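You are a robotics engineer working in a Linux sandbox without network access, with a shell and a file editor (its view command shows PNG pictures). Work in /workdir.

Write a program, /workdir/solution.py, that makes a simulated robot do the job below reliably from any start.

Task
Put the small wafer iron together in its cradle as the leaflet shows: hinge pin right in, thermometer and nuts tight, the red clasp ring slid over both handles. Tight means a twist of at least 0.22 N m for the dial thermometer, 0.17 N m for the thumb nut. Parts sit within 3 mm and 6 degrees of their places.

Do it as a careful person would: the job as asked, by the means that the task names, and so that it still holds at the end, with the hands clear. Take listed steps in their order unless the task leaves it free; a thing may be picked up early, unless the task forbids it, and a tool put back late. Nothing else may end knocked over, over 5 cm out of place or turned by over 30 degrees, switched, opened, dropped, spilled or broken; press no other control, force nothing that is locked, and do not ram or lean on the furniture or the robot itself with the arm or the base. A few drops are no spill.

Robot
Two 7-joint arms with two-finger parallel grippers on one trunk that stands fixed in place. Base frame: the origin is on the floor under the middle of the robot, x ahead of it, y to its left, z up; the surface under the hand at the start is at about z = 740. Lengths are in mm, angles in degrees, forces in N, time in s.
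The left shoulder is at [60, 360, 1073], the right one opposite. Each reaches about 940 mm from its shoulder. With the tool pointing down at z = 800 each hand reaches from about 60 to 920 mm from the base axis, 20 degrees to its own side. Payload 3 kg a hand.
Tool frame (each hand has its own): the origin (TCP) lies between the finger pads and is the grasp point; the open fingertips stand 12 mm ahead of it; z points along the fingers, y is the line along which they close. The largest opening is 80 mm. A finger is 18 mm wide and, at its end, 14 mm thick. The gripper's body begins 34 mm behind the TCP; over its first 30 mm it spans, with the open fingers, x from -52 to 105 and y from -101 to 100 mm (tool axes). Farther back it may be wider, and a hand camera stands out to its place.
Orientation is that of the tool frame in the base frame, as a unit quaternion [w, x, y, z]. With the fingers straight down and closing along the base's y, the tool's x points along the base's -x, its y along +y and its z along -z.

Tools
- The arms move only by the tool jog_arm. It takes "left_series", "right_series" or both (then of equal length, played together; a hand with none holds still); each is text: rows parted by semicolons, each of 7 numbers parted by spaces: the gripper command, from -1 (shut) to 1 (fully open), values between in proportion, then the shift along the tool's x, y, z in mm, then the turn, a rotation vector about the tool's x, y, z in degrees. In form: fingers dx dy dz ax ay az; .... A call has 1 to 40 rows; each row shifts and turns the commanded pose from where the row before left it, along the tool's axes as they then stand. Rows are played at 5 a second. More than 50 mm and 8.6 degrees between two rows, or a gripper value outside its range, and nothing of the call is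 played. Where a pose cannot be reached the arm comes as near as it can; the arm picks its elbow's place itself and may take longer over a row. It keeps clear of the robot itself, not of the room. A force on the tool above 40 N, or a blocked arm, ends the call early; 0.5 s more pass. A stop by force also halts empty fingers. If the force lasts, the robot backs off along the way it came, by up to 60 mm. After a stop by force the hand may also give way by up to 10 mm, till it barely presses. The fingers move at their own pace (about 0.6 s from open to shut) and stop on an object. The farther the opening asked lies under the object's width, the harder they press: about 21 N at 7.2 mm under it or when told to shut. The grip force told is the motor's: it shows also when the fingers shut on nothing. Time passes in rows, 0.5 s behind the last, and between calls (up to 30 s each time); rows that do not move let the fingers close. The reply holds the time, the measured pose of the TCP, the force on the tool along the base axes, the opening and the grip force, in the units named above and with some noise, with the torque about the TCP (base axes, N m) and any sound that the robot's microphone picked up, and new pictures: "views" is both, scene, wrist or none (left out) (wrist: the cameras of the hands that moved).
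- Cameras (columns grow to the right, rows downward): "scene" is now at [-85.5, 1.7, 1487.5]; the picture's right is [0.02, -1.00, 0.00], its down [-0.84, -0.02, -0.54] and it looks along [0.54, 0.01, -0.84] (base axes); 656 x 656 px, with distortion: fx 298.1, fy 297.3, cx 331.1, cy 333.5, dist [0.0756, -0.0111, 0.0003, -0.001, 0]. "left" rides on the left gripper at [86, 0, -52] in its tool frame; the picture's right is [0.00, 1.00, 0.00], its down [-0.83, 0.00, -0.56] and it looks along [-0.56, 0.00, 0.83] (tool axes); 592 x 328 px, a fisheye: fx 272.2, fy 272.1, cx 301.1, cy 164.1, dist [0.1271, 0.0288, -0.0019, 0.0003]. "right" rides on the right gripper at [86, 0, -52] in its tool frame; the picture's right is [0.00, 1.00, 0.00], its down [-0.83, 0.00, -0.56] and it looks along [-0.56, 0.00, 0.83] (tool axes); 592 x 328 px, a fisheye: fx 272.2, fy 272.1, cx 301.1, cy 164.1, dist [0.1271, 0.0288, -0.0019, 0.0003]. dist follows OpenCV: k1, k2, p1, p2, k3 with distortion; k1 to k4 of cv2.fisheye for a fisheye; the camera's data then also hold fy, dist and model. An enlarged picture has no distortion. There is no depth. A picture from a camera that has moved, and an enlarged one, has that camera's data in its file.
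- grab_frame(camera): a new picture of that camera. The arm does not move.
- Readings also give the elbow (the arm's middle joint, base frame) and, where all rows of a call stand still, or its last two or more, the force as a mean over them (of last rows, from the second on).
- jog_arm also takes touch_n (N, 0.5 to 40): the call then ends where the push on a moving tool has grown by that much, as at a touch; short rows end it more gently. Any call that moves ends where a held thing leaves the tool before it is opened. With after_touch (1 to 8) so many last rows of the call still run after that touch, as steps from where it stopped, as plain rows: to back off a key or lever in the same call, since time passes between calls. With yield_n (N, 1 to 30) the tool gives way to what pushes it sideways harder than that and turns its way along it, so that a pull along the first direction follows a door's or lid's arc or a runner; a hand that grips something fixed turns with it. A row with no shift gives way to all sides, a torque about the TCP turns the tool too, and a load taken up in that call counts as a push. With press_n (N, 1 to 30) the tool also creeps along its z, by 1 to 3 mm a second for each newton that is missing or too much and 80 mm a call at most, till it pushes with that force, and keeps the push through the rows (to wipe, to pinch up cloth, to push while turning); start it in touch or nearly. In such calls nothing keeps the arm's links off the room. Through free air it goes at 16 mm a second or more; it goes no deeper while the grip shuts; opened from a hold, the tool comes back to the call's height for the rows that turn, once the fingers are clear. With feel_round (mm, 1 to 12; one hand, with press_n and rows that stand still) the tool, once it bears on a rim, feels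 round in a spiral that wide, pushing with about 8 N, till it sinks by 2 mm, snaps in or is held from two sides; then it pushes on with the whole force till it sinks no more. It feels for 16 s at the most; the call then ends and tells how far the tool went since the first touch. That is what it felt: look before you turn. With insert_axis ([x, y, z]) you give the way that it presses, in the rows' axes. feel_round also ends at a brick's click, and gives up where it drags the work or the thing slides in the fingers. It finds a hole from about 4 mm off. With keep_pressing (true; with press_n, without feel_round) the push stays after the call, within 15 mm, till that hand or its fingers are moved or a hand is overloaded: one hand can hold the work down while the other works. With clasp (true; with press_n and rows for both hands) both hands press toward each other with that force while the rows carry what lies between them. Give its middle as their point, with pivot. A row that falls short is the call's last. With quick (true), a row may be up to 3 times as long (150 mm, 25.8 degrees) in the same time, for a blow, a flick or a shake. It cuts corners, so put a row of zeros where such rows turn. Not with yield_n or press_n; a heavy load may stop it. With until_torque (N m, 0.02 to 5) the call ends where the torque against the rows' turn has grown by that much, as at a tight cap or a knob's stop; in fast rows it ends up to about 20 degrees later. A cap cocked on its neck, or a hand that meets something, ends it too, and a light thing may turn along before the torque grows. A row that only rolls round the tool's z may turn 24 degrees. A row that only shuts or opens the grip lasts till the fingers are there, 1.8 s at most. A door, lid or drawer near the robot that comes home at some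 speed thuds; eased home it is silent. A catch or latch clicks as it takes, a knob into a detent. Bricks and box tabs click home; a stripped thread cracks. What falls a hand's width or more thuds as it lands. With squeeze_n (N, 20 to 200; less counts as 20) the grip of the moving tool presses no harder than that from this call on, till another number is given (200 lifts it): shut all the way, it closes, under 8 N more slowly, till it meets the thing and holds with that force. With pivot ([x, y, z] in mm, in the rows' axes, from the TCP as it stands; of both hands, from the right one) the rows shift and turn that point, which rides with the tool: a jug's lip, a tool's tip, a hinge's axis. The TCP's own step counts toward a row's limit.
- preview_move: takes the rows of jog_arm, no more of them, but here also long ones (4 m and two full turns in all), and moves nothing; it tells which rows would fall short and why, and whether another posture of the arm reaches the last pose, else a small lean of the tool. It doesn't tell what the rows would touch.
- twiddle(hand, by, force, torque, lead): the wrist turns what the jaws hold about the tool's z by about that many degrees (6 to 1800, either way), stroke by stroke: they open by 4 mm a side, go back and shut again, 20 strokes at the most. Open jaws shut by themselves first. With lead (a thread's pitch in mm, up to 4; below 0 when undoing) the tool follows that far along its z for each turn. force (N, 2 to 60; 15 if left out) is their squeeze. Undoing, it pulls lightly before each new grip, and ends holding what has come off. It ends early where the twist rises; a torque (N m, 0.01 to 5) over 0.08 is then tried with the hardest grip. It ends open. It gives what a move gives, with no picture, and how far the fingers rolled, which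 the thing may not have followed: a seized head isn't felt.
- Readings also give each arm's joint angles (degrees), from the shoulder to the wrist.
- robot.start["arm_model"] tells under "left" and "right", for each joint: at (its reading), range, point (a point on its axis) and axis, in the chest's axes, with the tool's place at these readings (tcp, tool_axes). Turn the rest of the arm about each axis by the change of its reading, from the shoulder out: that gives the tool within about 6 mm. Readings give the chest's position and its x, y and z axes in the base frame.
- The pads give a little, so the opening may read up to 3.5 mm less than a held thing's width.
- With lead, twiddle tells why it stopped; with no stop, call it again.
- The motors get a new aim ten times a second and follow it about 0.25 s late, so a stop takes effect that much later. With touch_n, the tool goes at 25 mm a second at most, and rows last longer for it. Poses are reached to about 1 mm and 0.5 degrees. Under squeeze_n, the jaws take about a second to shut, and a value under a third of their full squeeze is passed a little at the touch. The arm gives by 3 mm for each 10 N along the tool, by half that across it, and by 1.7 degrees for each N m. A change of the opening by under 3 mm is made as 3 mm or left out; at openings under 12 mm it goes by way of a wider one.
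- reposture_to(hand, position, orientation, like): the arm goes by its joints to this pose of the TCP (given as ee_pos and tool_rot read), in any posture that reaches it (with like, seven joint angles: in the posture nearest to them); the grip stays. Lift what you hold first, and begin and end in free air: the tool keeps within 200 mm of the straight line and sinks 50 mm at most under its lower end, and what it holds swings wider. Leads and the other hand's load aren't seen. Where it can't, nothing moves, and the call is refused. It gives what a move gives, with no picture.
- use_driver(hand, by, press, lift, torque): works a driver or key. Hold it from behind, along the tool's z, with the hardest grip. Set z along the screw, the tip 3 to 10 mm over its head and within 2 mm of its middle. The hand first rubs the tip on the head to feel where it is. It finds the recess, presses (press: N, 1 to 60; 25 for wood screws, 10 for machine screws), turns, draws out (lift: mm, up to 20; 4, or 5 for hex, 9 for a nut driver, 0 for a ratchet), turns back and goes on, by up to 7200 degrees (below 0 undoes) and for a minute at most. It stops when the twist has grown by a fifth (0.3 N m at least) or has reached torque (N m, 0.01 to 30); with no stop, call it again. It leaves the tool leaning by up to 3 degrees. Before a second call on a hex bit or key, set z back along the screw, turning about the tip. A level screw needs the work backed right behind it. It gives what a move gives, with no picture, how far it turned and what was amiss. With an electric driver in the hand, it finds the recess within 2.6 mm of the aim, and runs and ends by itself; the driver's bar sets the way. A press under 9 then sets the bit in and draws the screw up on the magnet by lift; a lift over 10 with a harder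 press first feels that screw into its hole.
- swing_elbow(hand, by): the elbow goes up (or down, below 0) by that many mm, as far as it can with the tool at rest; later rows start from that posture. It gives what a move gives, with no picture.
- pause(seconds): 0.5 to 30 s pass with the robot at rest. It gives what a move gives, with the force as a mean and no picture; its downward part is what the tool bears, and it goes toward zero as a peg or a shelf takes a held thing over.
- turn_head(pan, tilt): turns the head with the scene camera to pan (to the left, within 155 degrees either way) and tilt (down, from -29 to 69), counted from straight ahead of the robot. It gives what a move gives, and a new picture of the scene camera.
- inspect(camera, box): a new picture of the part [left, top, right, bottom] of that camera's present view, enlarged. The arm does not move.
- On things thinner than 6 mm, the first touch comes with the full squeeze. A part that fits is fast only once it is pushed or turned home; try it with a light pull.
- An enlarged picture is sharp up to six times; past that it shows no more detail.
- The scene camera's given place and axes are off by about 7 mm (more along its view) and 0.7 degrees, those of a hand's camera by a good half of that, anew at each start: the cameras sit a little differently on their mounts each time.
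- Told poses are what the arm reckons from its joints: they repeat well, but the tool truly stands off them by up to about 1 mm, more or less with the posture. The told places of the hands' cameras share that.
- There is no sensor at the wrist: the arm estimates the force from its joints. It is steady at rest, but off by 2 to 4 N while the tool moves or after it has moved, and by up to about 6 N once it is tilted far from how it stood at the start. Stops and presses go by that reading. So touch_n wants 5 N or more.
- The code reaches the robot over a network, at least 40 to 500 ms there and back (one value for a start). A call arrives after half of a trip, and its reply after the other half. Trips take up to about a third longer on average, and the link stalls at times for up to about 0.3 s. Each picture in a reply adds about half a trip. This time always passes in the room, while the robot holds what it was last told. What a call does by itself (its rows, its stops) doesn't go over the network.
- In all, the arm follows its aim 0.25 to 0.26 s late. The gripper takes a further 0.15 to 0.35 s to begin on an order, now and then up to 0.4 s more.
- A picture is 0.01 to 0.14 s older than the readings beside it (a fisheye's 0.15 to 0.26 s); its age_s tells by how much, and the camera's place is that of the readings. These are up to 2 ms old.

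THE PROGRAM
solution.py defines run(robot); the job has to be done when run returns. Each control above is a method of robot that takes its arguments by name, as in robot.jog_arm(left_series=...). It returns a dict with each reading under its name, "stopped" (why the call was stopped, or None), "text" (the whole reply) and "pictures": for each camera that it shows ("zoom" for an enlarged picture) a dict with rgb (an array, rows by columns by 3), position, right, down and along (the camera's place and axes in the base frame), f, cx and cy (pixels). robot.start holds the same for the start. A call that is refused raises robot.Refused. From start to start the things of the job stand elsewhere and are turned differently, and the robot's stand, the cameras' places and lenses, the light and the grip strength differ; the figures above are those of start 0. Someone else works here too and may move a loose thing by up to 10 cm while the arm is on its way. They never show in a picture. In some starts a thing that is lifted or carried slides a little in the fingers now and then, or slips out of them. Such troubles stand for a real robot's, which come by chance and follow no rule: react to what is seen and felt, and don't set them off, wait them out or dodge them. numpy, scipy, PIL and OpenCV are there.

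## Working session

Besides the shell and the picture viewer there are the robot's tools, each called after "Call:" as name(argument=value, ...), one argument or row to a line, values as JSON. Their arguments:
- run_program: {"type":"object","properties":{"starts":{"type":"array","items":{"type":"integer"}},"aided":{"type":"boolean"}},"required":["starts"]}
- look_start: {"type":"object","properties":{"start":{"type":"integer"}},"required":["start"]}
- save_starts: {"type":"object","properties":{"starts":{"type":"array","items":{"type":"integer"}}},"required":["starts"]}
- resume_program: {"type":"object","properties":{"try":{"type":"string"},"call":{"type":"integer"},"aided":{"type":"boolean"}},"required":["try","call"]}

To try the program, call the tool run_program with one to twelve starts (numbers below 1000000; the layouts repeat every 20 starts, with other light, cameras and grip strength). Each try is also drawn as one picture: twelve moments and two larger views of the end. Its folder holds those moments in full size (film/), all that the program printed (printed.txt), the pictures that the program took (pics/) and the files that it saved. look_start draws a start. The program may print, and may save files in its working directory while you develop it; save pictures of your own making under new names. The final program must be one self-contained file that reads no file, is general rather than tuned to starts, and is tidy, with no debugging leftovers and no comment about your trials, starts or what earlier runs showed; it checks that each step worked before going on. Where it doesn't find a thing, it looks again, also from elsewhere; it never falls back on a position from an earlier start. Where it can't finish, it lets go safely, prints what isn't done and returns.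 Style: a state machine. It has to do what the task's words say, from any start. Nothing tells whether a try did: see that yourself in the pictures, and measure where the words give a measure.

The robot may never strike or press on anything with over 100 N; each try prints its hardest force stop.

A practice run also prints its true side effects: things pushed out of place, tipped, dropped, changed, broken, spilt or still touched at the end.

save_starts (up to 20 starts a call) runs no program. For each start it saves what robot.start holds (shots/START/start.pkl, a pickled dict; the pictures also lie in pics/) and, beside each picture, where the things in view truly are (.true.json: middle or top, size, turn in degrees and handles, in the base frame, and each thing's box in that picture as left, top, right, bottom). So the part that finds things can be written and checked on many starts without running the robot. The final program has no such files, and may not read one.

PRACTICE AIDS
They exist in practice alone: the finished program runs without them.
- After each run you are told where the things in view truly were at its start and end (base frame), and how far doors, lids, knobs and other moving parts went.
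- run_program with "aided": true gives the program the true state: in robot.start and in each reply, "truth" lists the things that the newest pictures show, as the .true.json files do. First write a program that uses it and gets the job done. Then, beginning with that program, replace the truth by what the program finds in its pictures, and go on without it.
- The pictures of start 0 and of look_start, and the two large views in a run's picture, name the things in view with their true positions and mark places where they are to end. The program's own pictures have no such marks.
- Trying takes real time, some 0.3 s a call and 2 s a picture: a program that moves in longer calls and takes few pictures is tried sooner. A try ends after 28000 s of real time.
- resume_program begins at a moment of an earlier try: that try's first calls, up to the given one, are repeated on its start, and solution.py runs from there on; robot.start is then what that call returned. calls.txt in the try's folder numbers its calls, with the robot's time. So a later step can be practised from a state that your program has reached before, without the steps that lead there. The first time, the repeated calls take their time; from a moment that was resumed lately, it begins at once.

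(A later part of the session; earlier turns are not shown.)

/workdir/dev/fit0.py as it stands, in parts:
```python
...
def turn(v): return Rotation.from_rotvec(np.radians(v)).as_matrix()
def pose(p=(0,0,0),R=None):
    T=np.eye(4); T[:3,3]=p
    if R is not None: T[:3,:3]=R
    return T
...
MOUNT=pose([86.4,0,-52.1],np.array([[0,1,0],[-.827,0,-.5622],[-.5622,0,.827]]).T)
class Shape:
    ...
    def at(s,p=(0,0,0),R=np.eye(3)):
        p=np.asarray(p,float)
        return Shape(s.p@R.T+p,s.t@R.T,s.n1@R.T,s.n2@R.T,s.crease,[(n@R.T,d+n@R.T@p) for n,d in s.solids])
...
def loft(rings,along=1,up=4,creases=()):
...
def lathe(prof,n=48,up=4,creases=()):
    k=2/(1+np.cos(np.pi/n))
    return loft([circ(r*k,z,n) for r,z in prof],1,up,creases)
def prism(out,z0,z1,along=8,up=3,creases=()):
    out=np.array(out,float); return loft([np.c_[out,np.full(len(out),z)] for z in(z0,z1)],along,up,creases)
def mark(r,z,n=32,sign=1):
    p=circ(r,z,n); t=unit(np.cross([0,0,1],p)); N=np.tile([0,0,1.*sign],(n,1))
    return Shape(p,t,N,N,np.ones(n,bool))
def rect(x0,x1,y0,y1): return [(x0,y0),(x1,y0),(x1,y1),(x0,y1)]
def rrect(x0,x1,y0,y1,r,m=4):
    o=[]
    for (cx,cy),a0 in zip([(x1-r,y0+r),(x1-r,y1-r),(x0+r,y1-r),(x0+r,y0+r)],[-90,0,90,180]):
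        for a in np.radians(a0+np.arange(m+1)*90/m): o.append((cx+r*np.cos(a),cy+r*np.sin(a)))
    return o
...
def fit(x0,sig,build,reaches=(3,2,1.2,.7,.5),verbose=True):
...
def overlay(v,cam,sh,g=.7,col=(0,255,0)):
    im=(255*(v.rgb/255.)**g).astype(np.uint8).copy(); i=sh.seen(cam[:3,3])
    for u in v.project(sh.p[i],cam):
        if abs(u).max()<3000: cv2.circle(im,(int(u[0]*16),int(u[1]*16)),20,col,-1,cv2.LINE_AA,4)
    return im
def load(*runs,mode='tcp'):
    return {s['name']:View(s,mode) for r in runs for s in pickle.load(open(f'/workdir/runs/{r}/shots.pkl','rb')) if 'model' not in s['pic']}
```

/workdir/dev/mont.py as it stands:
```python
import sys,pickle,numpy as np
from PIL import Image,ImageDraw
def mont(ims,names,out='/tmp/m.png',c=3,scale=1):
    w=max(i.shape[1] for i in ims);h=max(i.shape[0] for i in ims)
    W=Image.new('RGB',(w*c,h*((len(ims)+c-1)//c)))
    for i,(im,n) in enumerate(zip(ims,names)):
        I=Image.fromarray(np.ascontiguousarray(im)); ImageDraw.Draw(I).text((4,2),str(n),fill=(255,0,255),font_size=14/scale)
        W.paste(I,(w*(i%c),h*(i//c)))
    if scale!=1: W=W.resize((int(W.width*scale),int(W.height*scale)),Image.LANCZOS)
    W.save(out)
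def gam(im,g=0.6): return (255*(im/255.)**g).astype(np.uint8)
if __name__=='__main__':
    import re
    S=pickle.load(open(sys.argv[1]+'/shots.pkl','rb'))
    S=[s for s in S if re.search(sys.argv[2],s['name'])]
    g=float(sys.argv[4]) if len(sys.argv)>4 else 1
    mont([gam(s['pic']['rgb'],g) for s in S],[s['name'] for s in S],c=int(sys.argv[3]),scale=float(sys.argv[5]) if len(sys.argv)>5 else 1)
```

View /tmp/m.png

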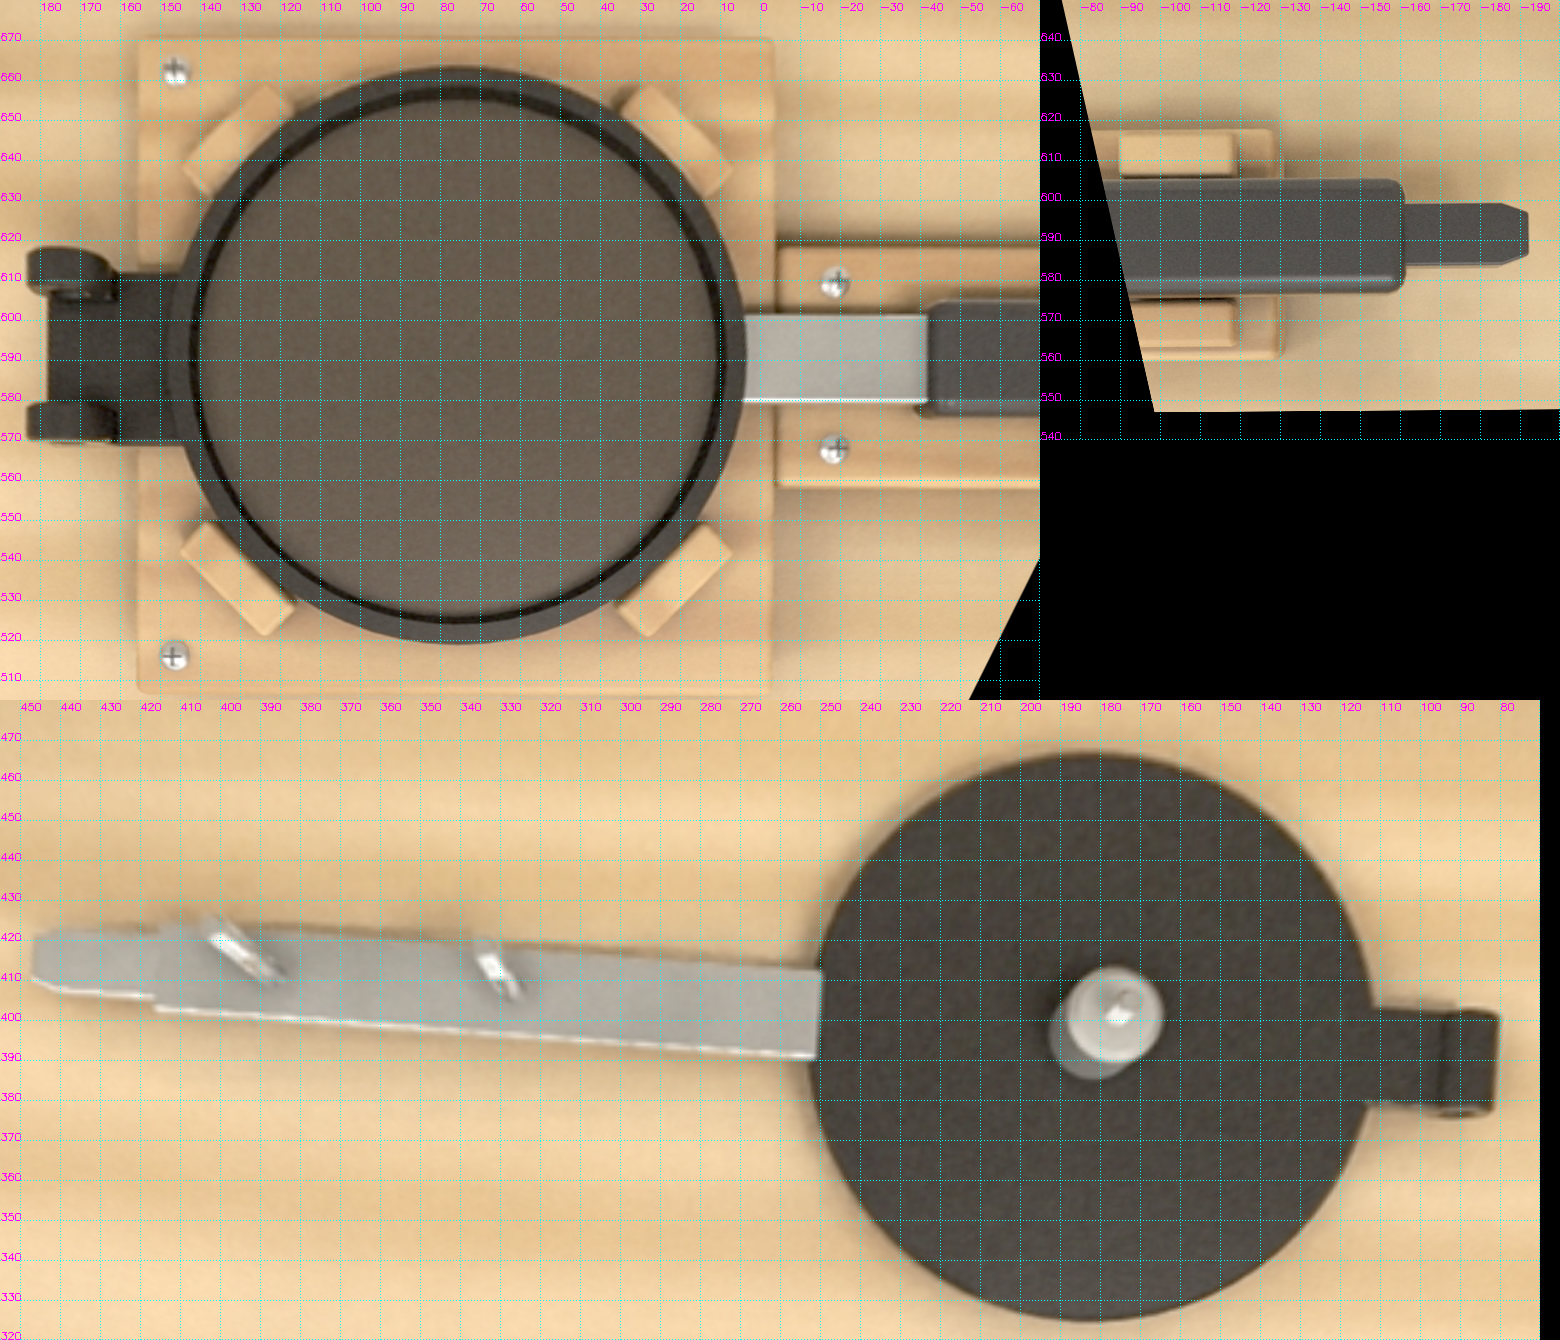

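```bash
cd /workdir/dev && cat > g2.py <<'E'
from fit0 import *
from mont import mont
import sys,functools
mode=sys.argv[1]
V=load('003_start0','004_start0',mode=mode)
X90=turn([-90,0,0])
def tongue(a,b,c,w,w2): return [(a,-w),(b,-w),(c,-w2),(c,w2),(b,w),(a,w)]
@functools.lru_cache(4)
def _lower(d):
    d=type('D',(),dict(d))
    s=lathe([(d.R,0),(d.R,d.H)],96,creases=(1,))+mark(d.Ri,d.H,64)
    s+=prism(rect(d.tx,-66,-d.tw,d.tw),d.tz0,d.tz1,along=[10,14,10,14],creases=())
    for sg in(-1,1):
        lug=lathe([(d.lr-1,d.l0),(d.lr,d.l0+1),(d.lr,d.l1-1),(d.lr-1,d.l1)],32,up=[0,3,0])+mark(d.hr,d.l1)+mark(d.hr,d.l0,sign=-1)
        s+=lug.at([-d.hx,0,d.hz],turn([90*sg,0,0]))
    s+=prism(rect(66,120,-d.bw,d.bw),d.bz0,d.bz1,along=[16,1,16,1])
    r=2.5
    s+=loft([np.c_[rrect(d.g0+i,d.g1-i,-d.gw+i,d.gw-i,3.2-i,2),np.full(12,z)] for i,z in[(r,d.gz0),(.7,d.gz0+.7),(0,d.gz0+r),(0,d.gz1-r),(.7,d.gz1-.7),(r,d.gz1)]],along=[1,1,8,1,1,30,1,1,8,1,1,30],up=[0,0,2,0,0])
    s+=prism(tongue(230,d.e0,d.e1,d.ew,d.ew2),d.ez0,d.ez1,along=[12,4,6,4,12,1])
    return s
L=dict(R=71.5,H=13,Ri=65.5,tx=-103,tw=22,tz0=0,tz1=8,lr=9,l0=13,l1=22,hr=3.3,hx=94,hz=20,bw=11,bz0=3,bz1=9,g0=117,g1=236,gw=14,gz0=0,gz1=13,e0=260,e1=267,ew=8,ew2=5.5,ez0=3,ez1=11)
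blocks=[prism(rect(-6,6,-15,15),0,9).at([77.5*np.cos(a),77.5*np.sin(a),0],turn([0,0,np.degrees(a)])) for a in np.radians([45,135,225,315])]
occ=[s for b in blocks for s in b.solids]
def cam(v,x):
    h=v.hand[0]
    return v.tool@pose([x.get(v.name+k,0) for k in'xyz'])@MOUNT@pose([x[h+k] for k in('x','y','z')],turn([x[h+k] for k in('a','b','c')]))
names=[f'iron{i}z' for i in range(10)]+['end0z','end1z','end2z','pl0z']
def build(x):
    s=_lower(tuple((k,x[k]) for k in L)); s=Shape(s.p,s.t,s.n1,s.n2,s.crease,s.solids+occ).at([x['X'],x['Y'],x['Z']],turn([0,0,x['yaw']]))
    return [(V[n],cam(V[n],x),s) for n in names]
x=dict(L,X=592,Y=75.5,Z=764,yaw=-90,lx=2.27,ly=-4.04,lz=-2.49,la=0,lb=-.22,lc=.25,rx=0,ry=0,rz=0,ra=0,rb=0,rc=0)
sig={k:1.5 for k in L}; sig.update(R=.2,X=3,Y=3,Z=.01,yaw=1,lx=3,ly=3,lz=3,la=.4,lb=.4,lc=.4,rx=3,ry=3,rz=3,ra=.3,rb=.3,rc=.3)
for n in names:
    for k in 'xyz': x[n+k]=0; sig[n+k]=.25
x=fit(x,sig,build,reaches=(3,3,2,2,1.2,.8,.6),verbose=False)
x=fit(x,sig,build,reaches=(1,.6,.5))
pickle.dump(x,open('lower.pkl','wb'))
mont([overlay(*b) for b in build(x) if b[0].name in('iron0z','iron7z','iron8z','iron9z','end0z','end1z')],['']*6,c=3)
E
time python3 g2.py tcp
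```

```text
med 0.190 n 4277 | R=71.63 H=11.03 Ri=66.81 tx=-104.18 tw=21.71 tz0=-1.84(0.3) tz1=5.34(0.3) lr=8.80 l0=14.03 l1=21.86 hr=2.49 hx=93.75 hz=18.65(0.3) bw=11.23 bz0=6.97(0.3) bz1=7.92(0.3) g0=119.33 g1=233.91(0.3) gw=14.01 gz0=-1.45(0.3) gz1=11.17(0.3) e0=258.61(0.7) e1=265.28(0.3) ew=7.36 ew2=5.05 ez0=1.94(0.4) ez1=9.70(0.3) X=591.39 Y=75.64 Z=764.00 yaw=-90.02 lx=1.89 ly=-5.36 lz=-0.40(0.3) la=-0.09 lb=-0.12 lc=0.12 rx=3.15(0.7) ry=0.07(0.8) rz=0.40(0.6) ra=0.19 rb=-0.30 rc=0.48 iron0zx=0.06 iron0zy=0.40 iron0zz=-0.25 iron1zx=-0.04 iron1zy=-0.31 iron1zz=0.02 iron2zx=0.01 iron2zy=0.24 iron2zz=-0.21 iron3zx=0.54 iron3zy=-0.09 iron3zz=0.05 iron4zx=-0.27 iron4zy=-0.18 iron4zz=-0.14 iron5zx=0.14 iron5zy=0.14 iron5zz=-0.09 iron6zx=0.03 iron6zy=-0.35 iron6zz=0.33 iron7zx=0.02 iron7zy=-0.08 iron7zz=0.28 iron8zx=-0.15 iron8zy=0.07 iron8zz=0.39 iron9zx=-0.26 iron9zy=0.20 iron9zz=0.00 end0zx=-0.10 end0zy=0.05 end0zz=-0.08 end1zx=-0.12 end1zy=0.01 end1zz=-0.00 end2zx=0.22 end2zy=-0.03 end2zz=0.09 pl0zx=-0.09 pl0zy=-0.04 pl0zz=-0.35
real	0m8.704s
user	0m9.697s
sys	0m0.330s
```

View /tmp/m.png

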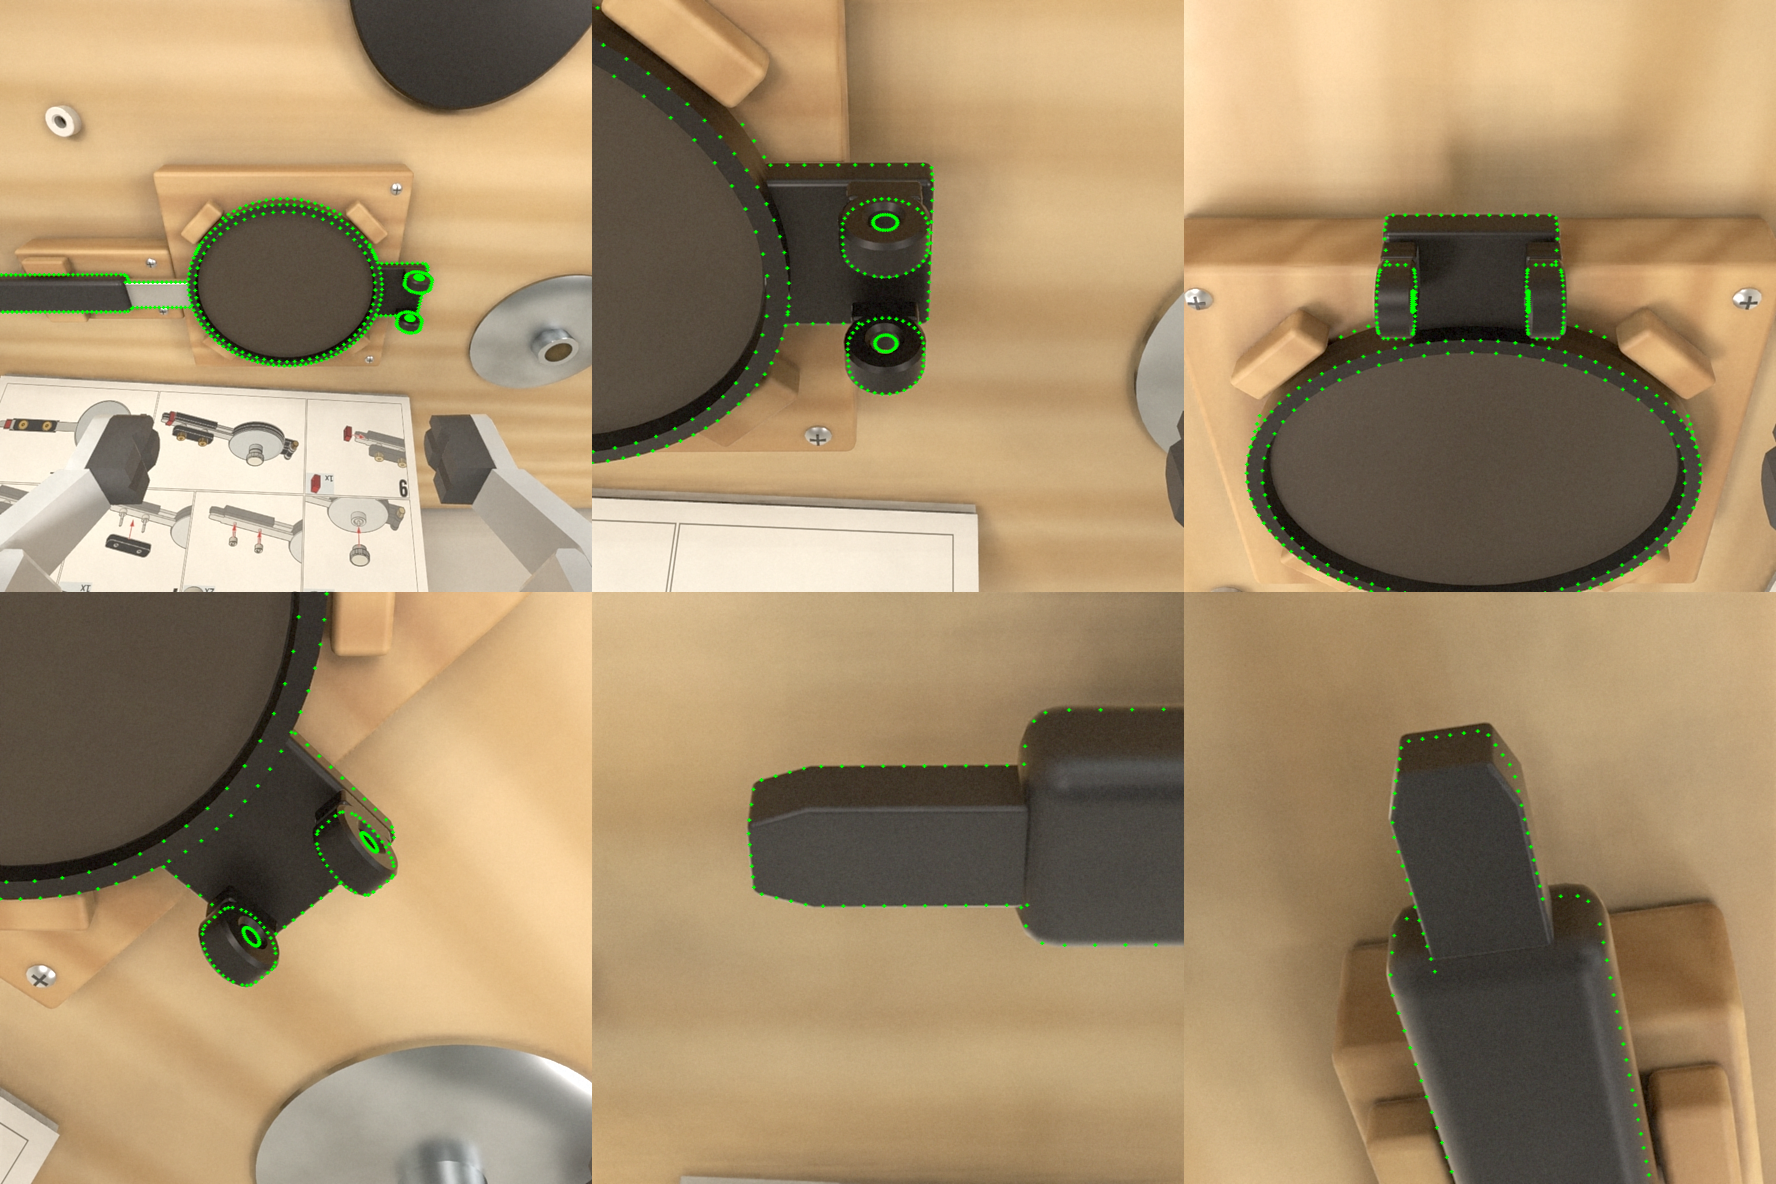

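```bash
cd /workdir/dev && sed -i 's/lathe(\[(d.R,0),(d.R,d.H)\]/lathe([(d.R,d.H0),(d.R,d.H)]/; s/L=dict(R=71.5,H=13,/L=dict(H0=1.5,R=71.5,H=12.5,/; s/sig.update(R=.2,/sig.update(tz0=.05,gz0=.05,R=.2,/; s/sig\[n+k\]=.25/sig[n+k]=.4/; s/tx=-103/tx=-104.3/; s/l0=13,/l0=14,/; s/Ri=65.5/Ri=66.8/;s/tz1=8/tz1=7/' g2.py && sed -i 's/^x=fit(x,sig,build,reaches=(1,.6,.5))/x=fit(x,sig,build,reaches=(1,.6,.5),verbose=False);print({k:round(float(v),2) for k,v in x.items() if k[:-1] not in names});print(np.round([[x[n+k] for k in "xyz"] for n in names],1).T, np.std([[x[n+k] for k in "xyz"] for n in names[:10]]))/' g2.py; python3 g2.py cam; python3 g2.py tcp
```

```text
{'H0': 2.58, 'R': 71.53, 'H': 12.59, 'Ri': 66.68, 'tx': -104.04, 'tw': 21.7, 'tz0': -0.01, 'tz1': 6.88, 'lr': 8.84, 'l0': 14.02, 'l1': 21.75, 'hr': 2.47, 'hx': 93.47, 'hz': 20.32, 'bw': 11.17, 'bz0': 8.35, 'bz1': 9.47, 'g0': 119.2, 'g1': 233.47, 'gw': 13.99, 'gz0': -0.0, 'gz1': 12.61, 'e0': 258.53, 'e1': 264.58, 'ew': 7.09, 'ew2': 5.21, 'ez0': 3.02, 'ez1': 11.24, 'X': 591.14, 'Y': 75.05, 'Z': 764.0, 'yaw': -89.93, 'lx': 1.51, 'ly': -4.18, 'lz': -1.38, 'la': -0.07, 'lb': -0.04, 'lc': 0.09, 'rx': 2.25, 'ry': 0.24, 'rz': 0.14, 'ra': 0.21, 'rb': -0.24, 'rc': 0.3}
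[[-0.   0.   0.1  0.   0.2  0.1 -0.  -0.4 -0.  -0.3 -0.1 -0.4  0.5  0.4]
 [-0.  -0.5  0.5  0.   0.1  0.5  0.   0.   0.1 -0.1 -0.4  0.7 -0.2 -0.6]
 [-0.3  0.2 -0.1 -0.4 -0.1 -0.   0.8  0.1  0.3  0.1 -0.2  0.   0.2 -0.7]] 0.2642686971567994
{'H0': 2.58, 'R': 71.68, 'H': 12.63, 'Ri': 66.83, 'tx': -104.27, 'tw': 21.75, 'tz0': -0.01, 'tz1': 6.91, 'lr': 8.86, 'l0': 14.06, 'l1': 21.81, 'hr': 2.48, 'hx': 93.67, 'hz': 20.38, 'bw': 11.21, 'bz0': 8.45, 'bz1': 9.46, 'g0': 119.46, 'g1': 234.15, 'gw': 14.02, 'gz0': 0.0, 'gz1': 12.59, 'e0': 258.79, 'e1': 265.43, 'ew': 7.15, 'ew2': 5.21, 'ez0': 3.02, 'ez1': 11.14, 'X': 591.49, 'Y': 75.48, 'Z': 764.0, 'yaw': -89.99, 'lx': 1.62, 'ly': -4.3, 'lz': -1.66, 'la': -0.08, 'lb': -0.08, 'lc': 0.13, 'rx': 2.6, 'ry': 0.97, 'rz': 0.18, 'ra': 0.16, 'rb': -0.26, 'rc': 0.42}
[[ 0.   0.1 -0.   0.3  0.1  0.1 -0.  -0.1 -0.2 -0.3 -0.1 -0.4  0.5  0. ]
 [ 0.3 -0.4  0.3 -0.1 -0.2  0.1 -0.4  0.   0.3  0.2  0.1  0.1 -0.1 -0.1]
 [-0.3  0.  -0.3 -0.2 -0.3 -0.1  0.8  0.5  0.4  0.2 -0.1 -0.1  0.2 -0.7]] 0.278490624673687
```

```bash
cd /workdir/dev && python3 - <<'E'
s=open('g2.py').read()
s=s.replace("turn([x[h+k] for k in('a','b','c')]))","turn([x[h+k] for k in('a','b','c')]))@np.diag([1+x[h+'f']/100,1+x[h+'f']/100+x[h+'g']/100,1,1])")
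s=s.replace("x=dict(L,","x=dict(L,lf=0,rf=0,lg=0,rg=0,").replace("sig.update(","sig.update(lf=1,rf=.5,lg=.2,")
s=s.replace("bz0=3,bz1=9","bz0=5,bz1=9").replace("g0=117,g1=236","g0=118,g1=235").replace("ew=8,","ew=7.5,")
open('g2.py','w').write(s)
E
python3 g2.py tcp
```

```text
{'H0': 2.64, 'R': 71.74, 'H': 12.69, 'Ri': 66.89, 'tx': -104.38, 'tw': 21.77, 'tz0': -0.01, 'tz1': 6.97, 'lr': 8.82, 'l0': 14.03, 'l1': 21.79, 'hr': 2.54, 'hx': 93.83, 'hz': 20.44, 'bw': 11.22, 'bz0': 8.56, 'bz1': 9.48, 'g0': 119.67, 'g1': 234.47, 'gw': 14.01, 'gz0': 0.0, 'gz1': 12.71, 'e0': 259.09, 'e1': 265.69, 'ew': 7.14, 'ew2': 5.23, 'ez0': 3.15, 'ez1': 11.26, 'lf': -0.92, 'rf': 0.04, 'lg': -0.01, 'rg': 0.0, 'X': 591.51, 'Y': 75.51, 'Z': 764.0, 'yaw': -89.96, 'lx': 1.49, 'ly': -3.84, 'lz': 0.3, 'la': 0.02, 'lb': -0.03, 'lc': 0.1, 'rx': 2.31, 'ry': 1.08, 'rz': 0.17, 'ra': 0.17, 'rb': -0.24, 'rc': 0.4}
[[-0.   0.1 -0.1  0.2 -0.2  0.3  0.3 -0.1 -0.  -0.2 -0.2 -0.3  0.5 -0.3]
 [ 0.2 -0.5  0.2 -0.2 -0.3  0.1 -0.2  0.1  0.1  0.3  0.   0.1 -0.1  0.1]
 [-0.2  0.  -0.2 -0.2 -0.  -0.5  0.6  0.5  0.4  0.1 -0.2  0.   0.2 -0.4]] 0.25905442115258537
```

```bash
cd /workdir/dev && cat > g3.py <<'E'
from fit0 import *
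from mont import mont
import sys,functools
V=load('003_start0','004_start0')
C=pickle.load(open('lower.pkl','rb'))
def tongue(a,b,c,w,w2): return [(a,-w),(b,-w),(c,-w2),(c,w2),(b,w),(a,w)]
def D(d): return type('D',(),dict(d))
@functools.lru_cache(4)
def plate(d):
    d=D(d)
    s=lathe([(d.R,d.H0),(d.R,d.H)],96)
    s+=prism(rect(-d.hx,-66,-d.kw,d.kw),d.tz0,d.tz1,along=[10,1,10,1])
    s+=(lathe([(d.kr-1,-d.kw),(d.kr,1-d.kw),(d.kr,d.kw-1),(d.kr-1,d.kw)],32,up=[0,8,0])+mark(d.hr,d.kw)+mark(d.hr,-d.kw,sign=-1)).at([-d.hx,0,d.hz],turn([90,0,0]))
    s+=prism(rect(69,d.b1,-d.bw,d.bw),d.bz0,d.bz1,along=[40,4,40,1])
    s+=prism(tongue(230,d.e0,d.e1,d.ew,d.ew2),d.ez0,d.bz1,along=[12,4,6,4,12,1])
    s+=lathe([(d.pr,d.H),(d.pr,d.pz-d.pc),(d.pr-d.pc,d.pz)],creases=(0,1))
    s+=lathe([(3,d.pz),(3,d.sz-1.5),(1.8,d.sz)],24)
    for x in(d.s0,d.s1): s+=lathe([(d.sr,d.bz1),(d.sr,d.uz-1.5),(1.8,d.uz)],24,up=[12,1]).at([x,0,0])
    return s
@functools.lru_cache(4)
def cover(d):
    d=D(d); return lathe([(d.R,0),(d.R,d.H)],96)+lathe([(d.hr,d.H),(d.hr,d.hz)],creases=(1,))+mark(d.ir,d.hz)
@functools.lru_cache(4)
def nut(d):
    d=D(d); return lathe([(d.R,0),(d.R,d.H-1),(d.R2,d.H)],creases=(2,))+mark(d.ir,d.H)
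@functools.lru_cache(4)
def spacer(d):
    d=D(d); return lathe([(d.R,0),(d.R,d.H)],creases=(1,))+mark(d.ir,d.H)+mark(d.jr,d.H-d.ic)
@functools.lru_cache(4)
def therm(d):
    d=D(d); return lathe([(d.nr,0),(d.nr,d.z0)])+lathe([(d.R,d.z0),(d.R,d.H-1),(d.R2,d.H)])+mark(d.ir,d.H,48)
@functools.lru_cache(4)
def grip(d):
    d=D(d); return prism(rrect(-d.L,d.L,-d.W,d.W,d.r),0,d.H,along=[1,1,1,1,6,1,1,1,1,30]*2)+mark(d.ir,d.H).at([d.s,0,0])+mark(d.ir,d.H).at([-d.s,0,0])
@functools.lru_cache(4)
def pin(d):
    d=D(d); return (lathe([(d.R-1,0),(d.R,1),(d.R,d.H-1),(d.R-1,d.H)],up=[1,10,1])+lathe([(d.r,d.H),(d.r,d.t),(d.r2,d.L)],24,up=[20,4])).at([-35,0,7.5],turn([0,90,0]))
@functools.lru_cache(4)
def ring(d):
    d=D(d); s=None
    for y0,y1,z0,z1 in[(-d.W,-d.w,0,d.H),(d.w,d.W,0,d.H),(-d.w,d.w,0,d.z0),(-d.w,d.w,d.z1,d.H)]:
        p=prism(rect(-d.L,d.L,y0,y1),z0,z1,up=8); s=p if s is None else s+p
    return s
P=dict(
 plate=(plate,dict(R=71.5,H0=3,H=13,hx=94,kw=13,tz0=4,tz1=12,kr=8,hr=3.3,hz=8,b1=235,bw=11,bz0=7,bz1=12,e0=259,e1=266,ew=7.2,ew2=5.2,ez0=7,pr=11,pz=39,pc=2,sz=51,s0=143,s1=203,sr=3,uz=48),(396,182,740,85.8),['pl0','post0','post1','kn0','kn1','st0','st1']),
 cover=(cover,dict(R=67.5,H=3,hr=16,hz=22,ir=11.5),(663,318,740,0),['cov0','cov1']),
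 nut=(nut,dict(R=11,H=12,R2=9.8,ir=3),(457,-250,748,0),['nut0','nut1']),
 spacer=(spacer,dict(R=8,H=10,ir=4.7,jr=3.4,ic=1.3),(477,-66,740,0),['sp0','sp1']),
 therm=(therm,dict(nr=14,z0=10,R=21,H=24,R2=20,ir=18),(643,-254,740,0),['th0','th1']),
 grip=(grip,dict(L=54,W=15,r=8,H=14,ir=3.5,s=30),(588,-388,740,124),['gr0','gr1']),
 pin=(pin,dict(R=7.3,H=19,r=2.5,t=64,r2=1,L=70),(424,-180,748,0),['pin0','pin1']),
 ring=(ring,dict(W=12,w=9,H=27,z0=3,z1=24,L=7),(447,-456,740,148),['ring0','ring1']))
def cam(v,x):
    h=v.hand[0]; f=1+x[h+'f']/100
    return v.tool@pose([x.get(v.name+k,0) for k in'xyz'])@MOUNT@pose([x[h+k] for k in'xyz'],turn([x[h+k] for k in'abc']))@np.diag([f,f,1,1])
for group in (['plate','cover'],['nut','spacer','therm','grip','pin','ring']):
    x={h+k:C[h+k] for h in'lr' for k in'xyzabcf'}; sig={}
    if 'nut' in group: sig.update(rx=2,ry=2,rz=2,ra=.2,rb=.2,rc=.2,rf=.5)
    for g in group:
        fn,d,p,ns=P[g]
        for k,v in d.items(): x[g+'.'+k]=v; sig[g+'.'+k]=1.5 if g in('plate','cover') else .7
        for k,v,s in zip('XYZW',p,(1,1,.01,1)): x[g+'.'+k+'_']=v; sig[g+'.'+k+'_']=s
        for n in ns:
            for k in'xyz': x[n+'z'+k]=0; sig[n+'z'+k]=.25
    def build(x):
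        o=[]
        for g in group:
            fn,d,p,ns=P[g]; s=fn(tuple((k,x[g+'.'+k]) for k in d)).at([x[g+'.'+k+'_'] for k in'XYZ'],turn([0,0,x[g+'.W_']]))
            o+=[(V[n+'z'],cam(V[n+'z'],x),s) for n in ns]
        return o
    x=fit(x,sig,build,reaches=(3,3,2,2,1.2,.8,.6),verbose=False)
    x=fit(x,sig,build,reaches=(2,1,.6,.5),verbose=False)
    for g in group: print(g,' '.join('%s=%.1f'%(k.split('.')[1],v) for k,v in x.items() if k.startswith(g+'.')))
    print({k:round(float(x['r'+k]),2) for k in'xyzabcf'})
    mont([overlay(*b) for b in build(x)],['']*20,c=4 if 'nut' in group else 3,scale=.66,out=f'/tmp/m_{group[0]}.png')
E
time python3 g3.py
```

```text
plate R=70.1 H0=-1.2 H=12.3 hx=94.0 kw=12.4 tz0=2.1 tz1=11.5 kr=7.4 hr=3.3 hz=9.2 b1=234.3 bw=10.7 bz0=8.3 bz1=12.7 e0=259.6 e1=265.1 ew=7.9 ew2=5.3 ez0=8.3 pr=11.0 pz=36.6 pc=5.4 sz=53.0 s0=145.0 s1=204.6 sr=2.9 uz=48.3 X_=397.0 Y_=181.5 Z_=740.0 W_=86.0
cover R=68.8 H=2.1 hr=16.3 hz=20.9 ir=11.5 X_=662.6 Y_=318.4 Z_=740.0 W_=-0.0
{'x': 2.31, 'y': 1.08, 'z': 0.17, 'a': 0.17, 'b': -0.24, 'c': 0.4, 'f': 0.04}
nut R=11.4 H=11.5 R2=10.5 ir=3.3 X_=457.1 Y_=-249.7 Z_=748.0 W_=0.0
spacer R=8.5 H=8.9 ir=3.6 jr=3.4 ic=1.3 X_=476.6 Y_=-66.0 Z_=740.0 W_=-0.0
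therm nr=15.2 z0=10.0 R=20.6 H=24.2 R2=19.8 ir=18.4 X_=642.4 Y_=-254.4 Z_=740.0 W_=0.0
grip L=53.9 W=14.6 r=8.3 H=12.7 ir=3.5 s=29.8 X_=587.9 Y_=-387.4 Z_=740.0 W_=124.2
pin R=7.9 H=18.0 r=2.9 t=64.2 r2=1.1 L=69.9 X_=423.8 Y_=-180.1 Z_=748.0 W_=0.2
ring W=11.7 w=8.9 H=26.8 z0=2.4 z1=24.4 L=6.6 X_=446.4 Y_=-456.5 Z_=740.0 W_=148.6
{'x': 1.94, 'y': 1.23, 'z': -1.4, 'a': -0.08, 'b': -0.16, 'c': 0.29, 'f': -0.46}
real	0m17.035s
user	0m18.453s
sys	0m0.601s
```

View /tmp/m_plate.png

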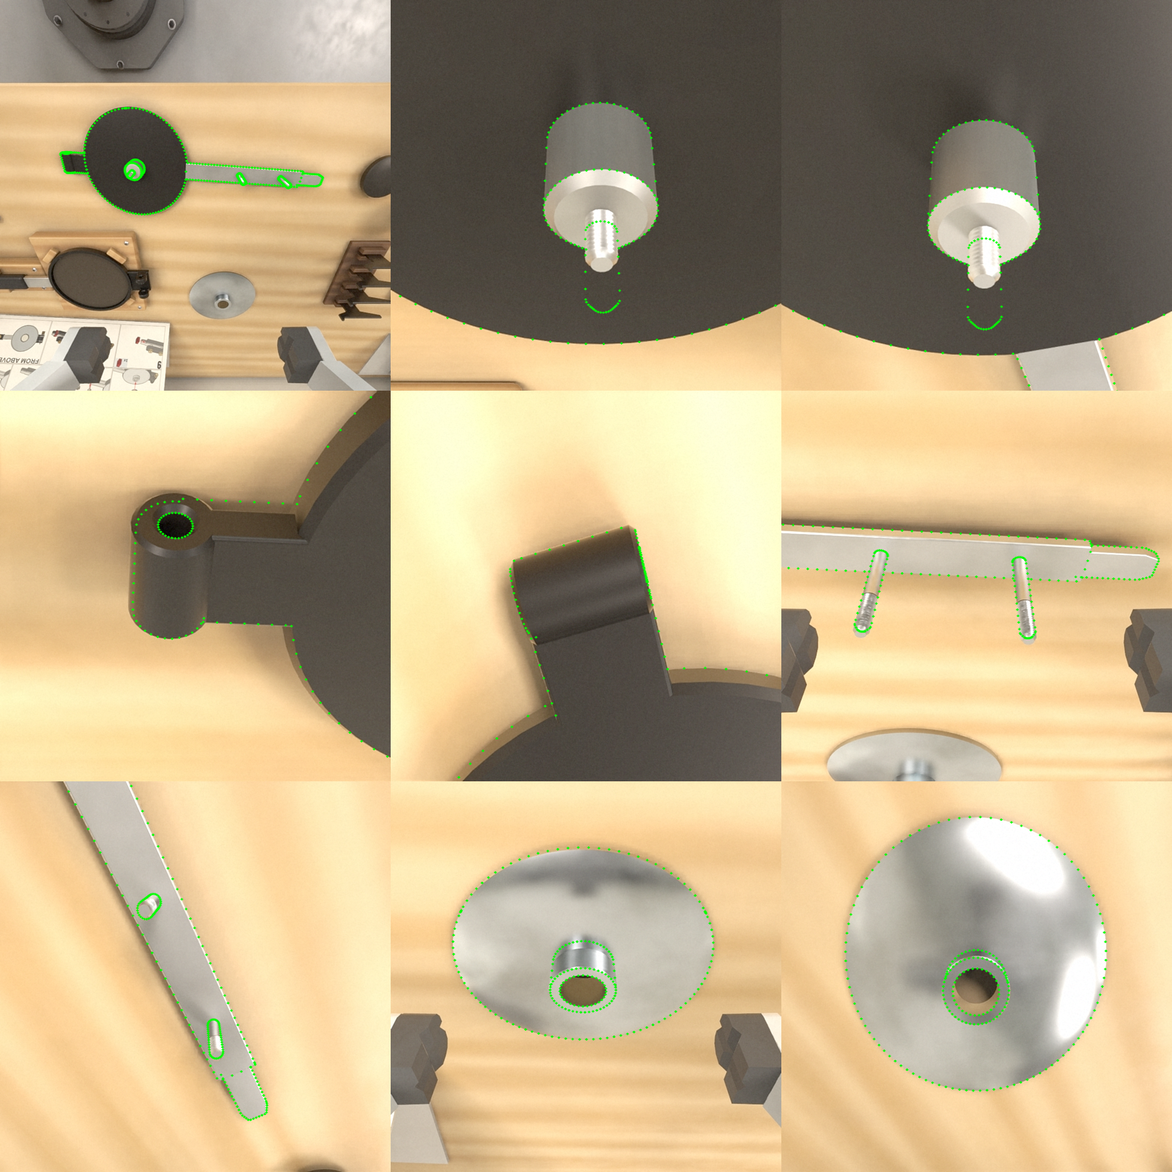

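View /tmp/m_nut.png

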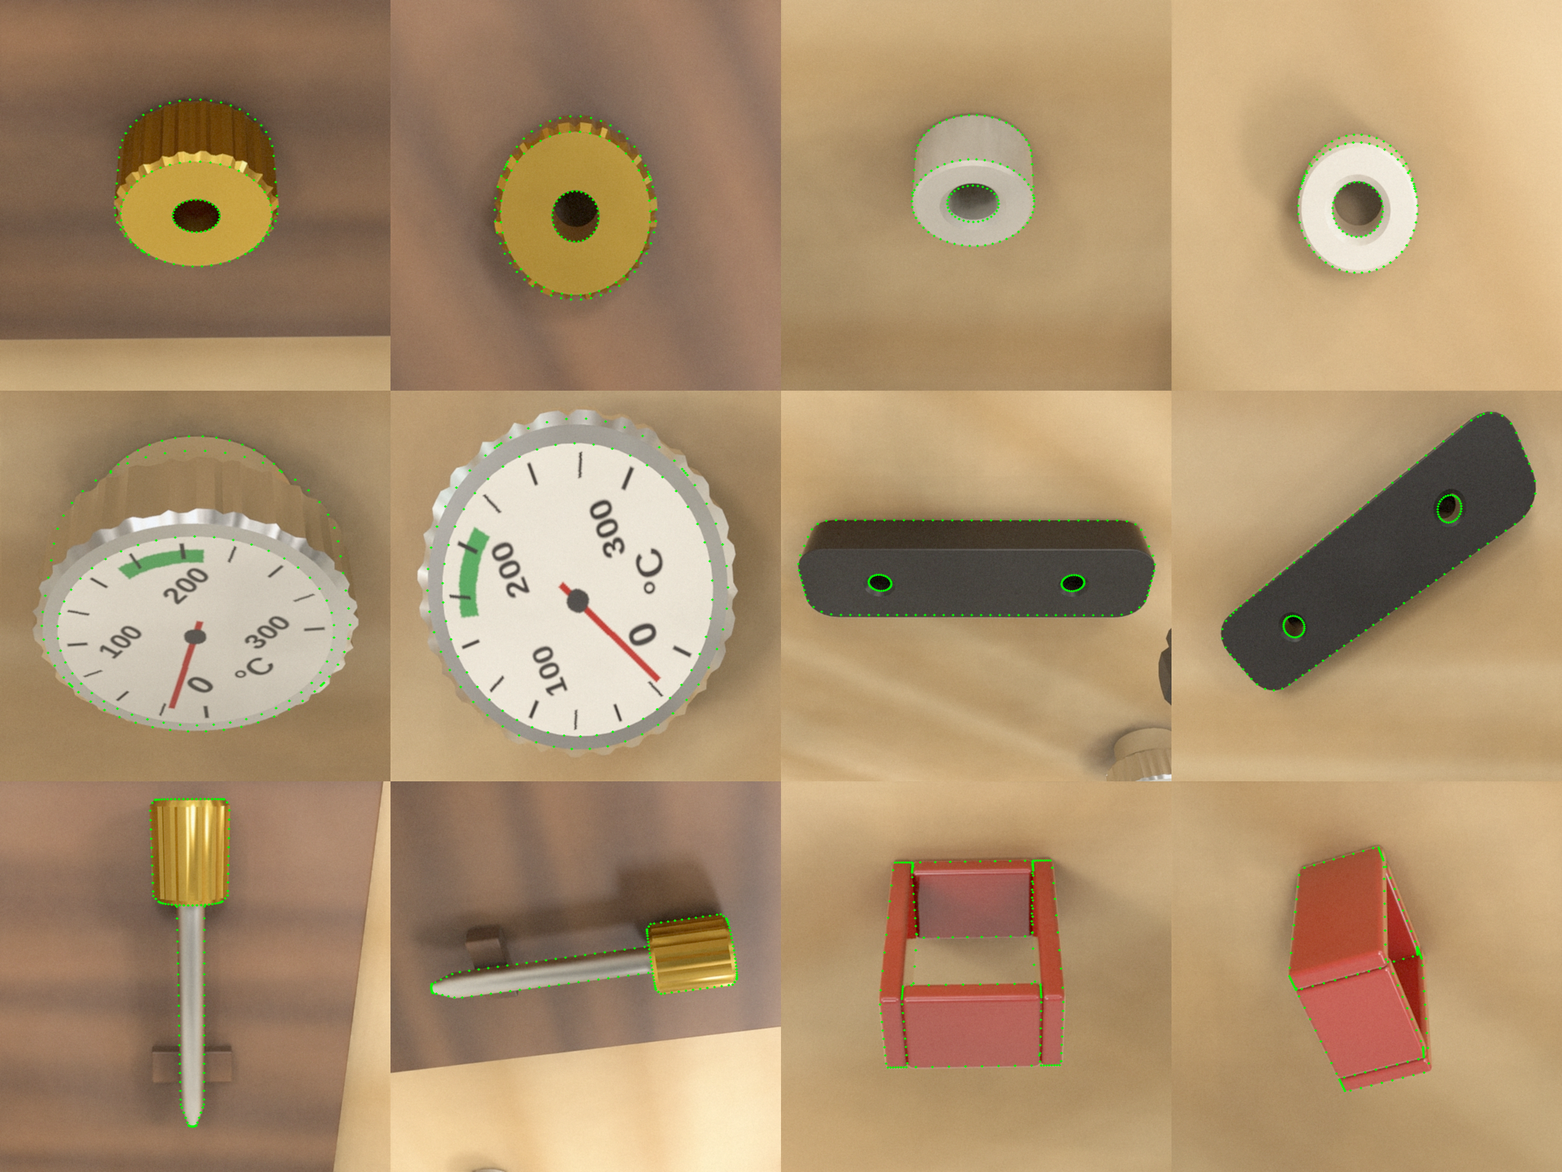

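```bash
cd /workdir/dev && python3 - <<'E'
from fit0 import *
from mont import mont
np.set_printoptions(linewidth=250)
V=load('003_start0','004_start0')
def prof(n,y,x0,x1): 
    a=V[n].rgb[y-3:y+4,x0:x1].mean(0); print(n); print(np.round(a.T).astype(int))
prof('pin0z',300,262,320)
prof('sp0z',310,190,215)
prof('gr0z',270,18,42)
ims=[cv2.resize(V[n].rgb[y:y+148,x:x+148],None,fx=3,fy=3,interpolation=cv2.INTER_NEAREST) for n,x,y in [('pin0z',220,130),('kn0z',190,140),('st0z',60,230),('end0z',140,160)]]
mont(ims,['']*4,c=4)
E
```

```text
pin0z
[[ 97  99  99 100 100 101 102  93  81  82  89  99 112 123 132 142 148 149 151 151 152 148 148 145 143 139 137 135 135 135 137 139 145 150 157 162 164 166 164 159 157 154 152 147 137 125 111 100  94  91  93  95  95  97  98 100  99 101]
 [ 68  70  71  71  71  72  73  64  54  56  66  79  93 107 117 128 136 139 143 144 145 142 141 138 137 134 132 130 129 129 131 134 139 143 149 154 157 157 154 148 142 137 130 121 110  98  84  72  66  65  67  68  68  68  68  71  72  72]
 [ 51  52  52  52  52  53  54  45  36  39  48  61  76  88  98 110 118 122 125 126 127 125 125 124 122 120 118 117 117 116 117 120 125 130 135 140 141 141 137 128 119 110 102  92  80  70  59  49  46  46  48  49  50  50  50  52  52  52]]
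sp0z
[[134 132 133 132 131 131 130 129 138 158 167 168 171 173 175 174 174 174 176 175 176 176 175 175 174]
 [104 102 102 102 101 101 101 101 113 137 149 154 157 159 162 163 163 163 165 163 164 165 163 164 162]
 [ 68  66  66  66  66  65  66  68  82 110 126 131 135 137 141 143 143 143 145 144 145 145 143 144 143]]
gr0z
[[151 152 151 152 151 150 150 142  99  54  43  44  42  41  42  43  42  43  43  42  41  43  44  46]
 [120 121 120 120 120 119 121 117  83  44  37  40  39  38  38  39  37  39  40  39  38  40  41  42]
 [ 77  78  77  78  79  79  81  84  60  30  31  34  34  33  33  35  34  34  34  34  33  35  36  38]]
```

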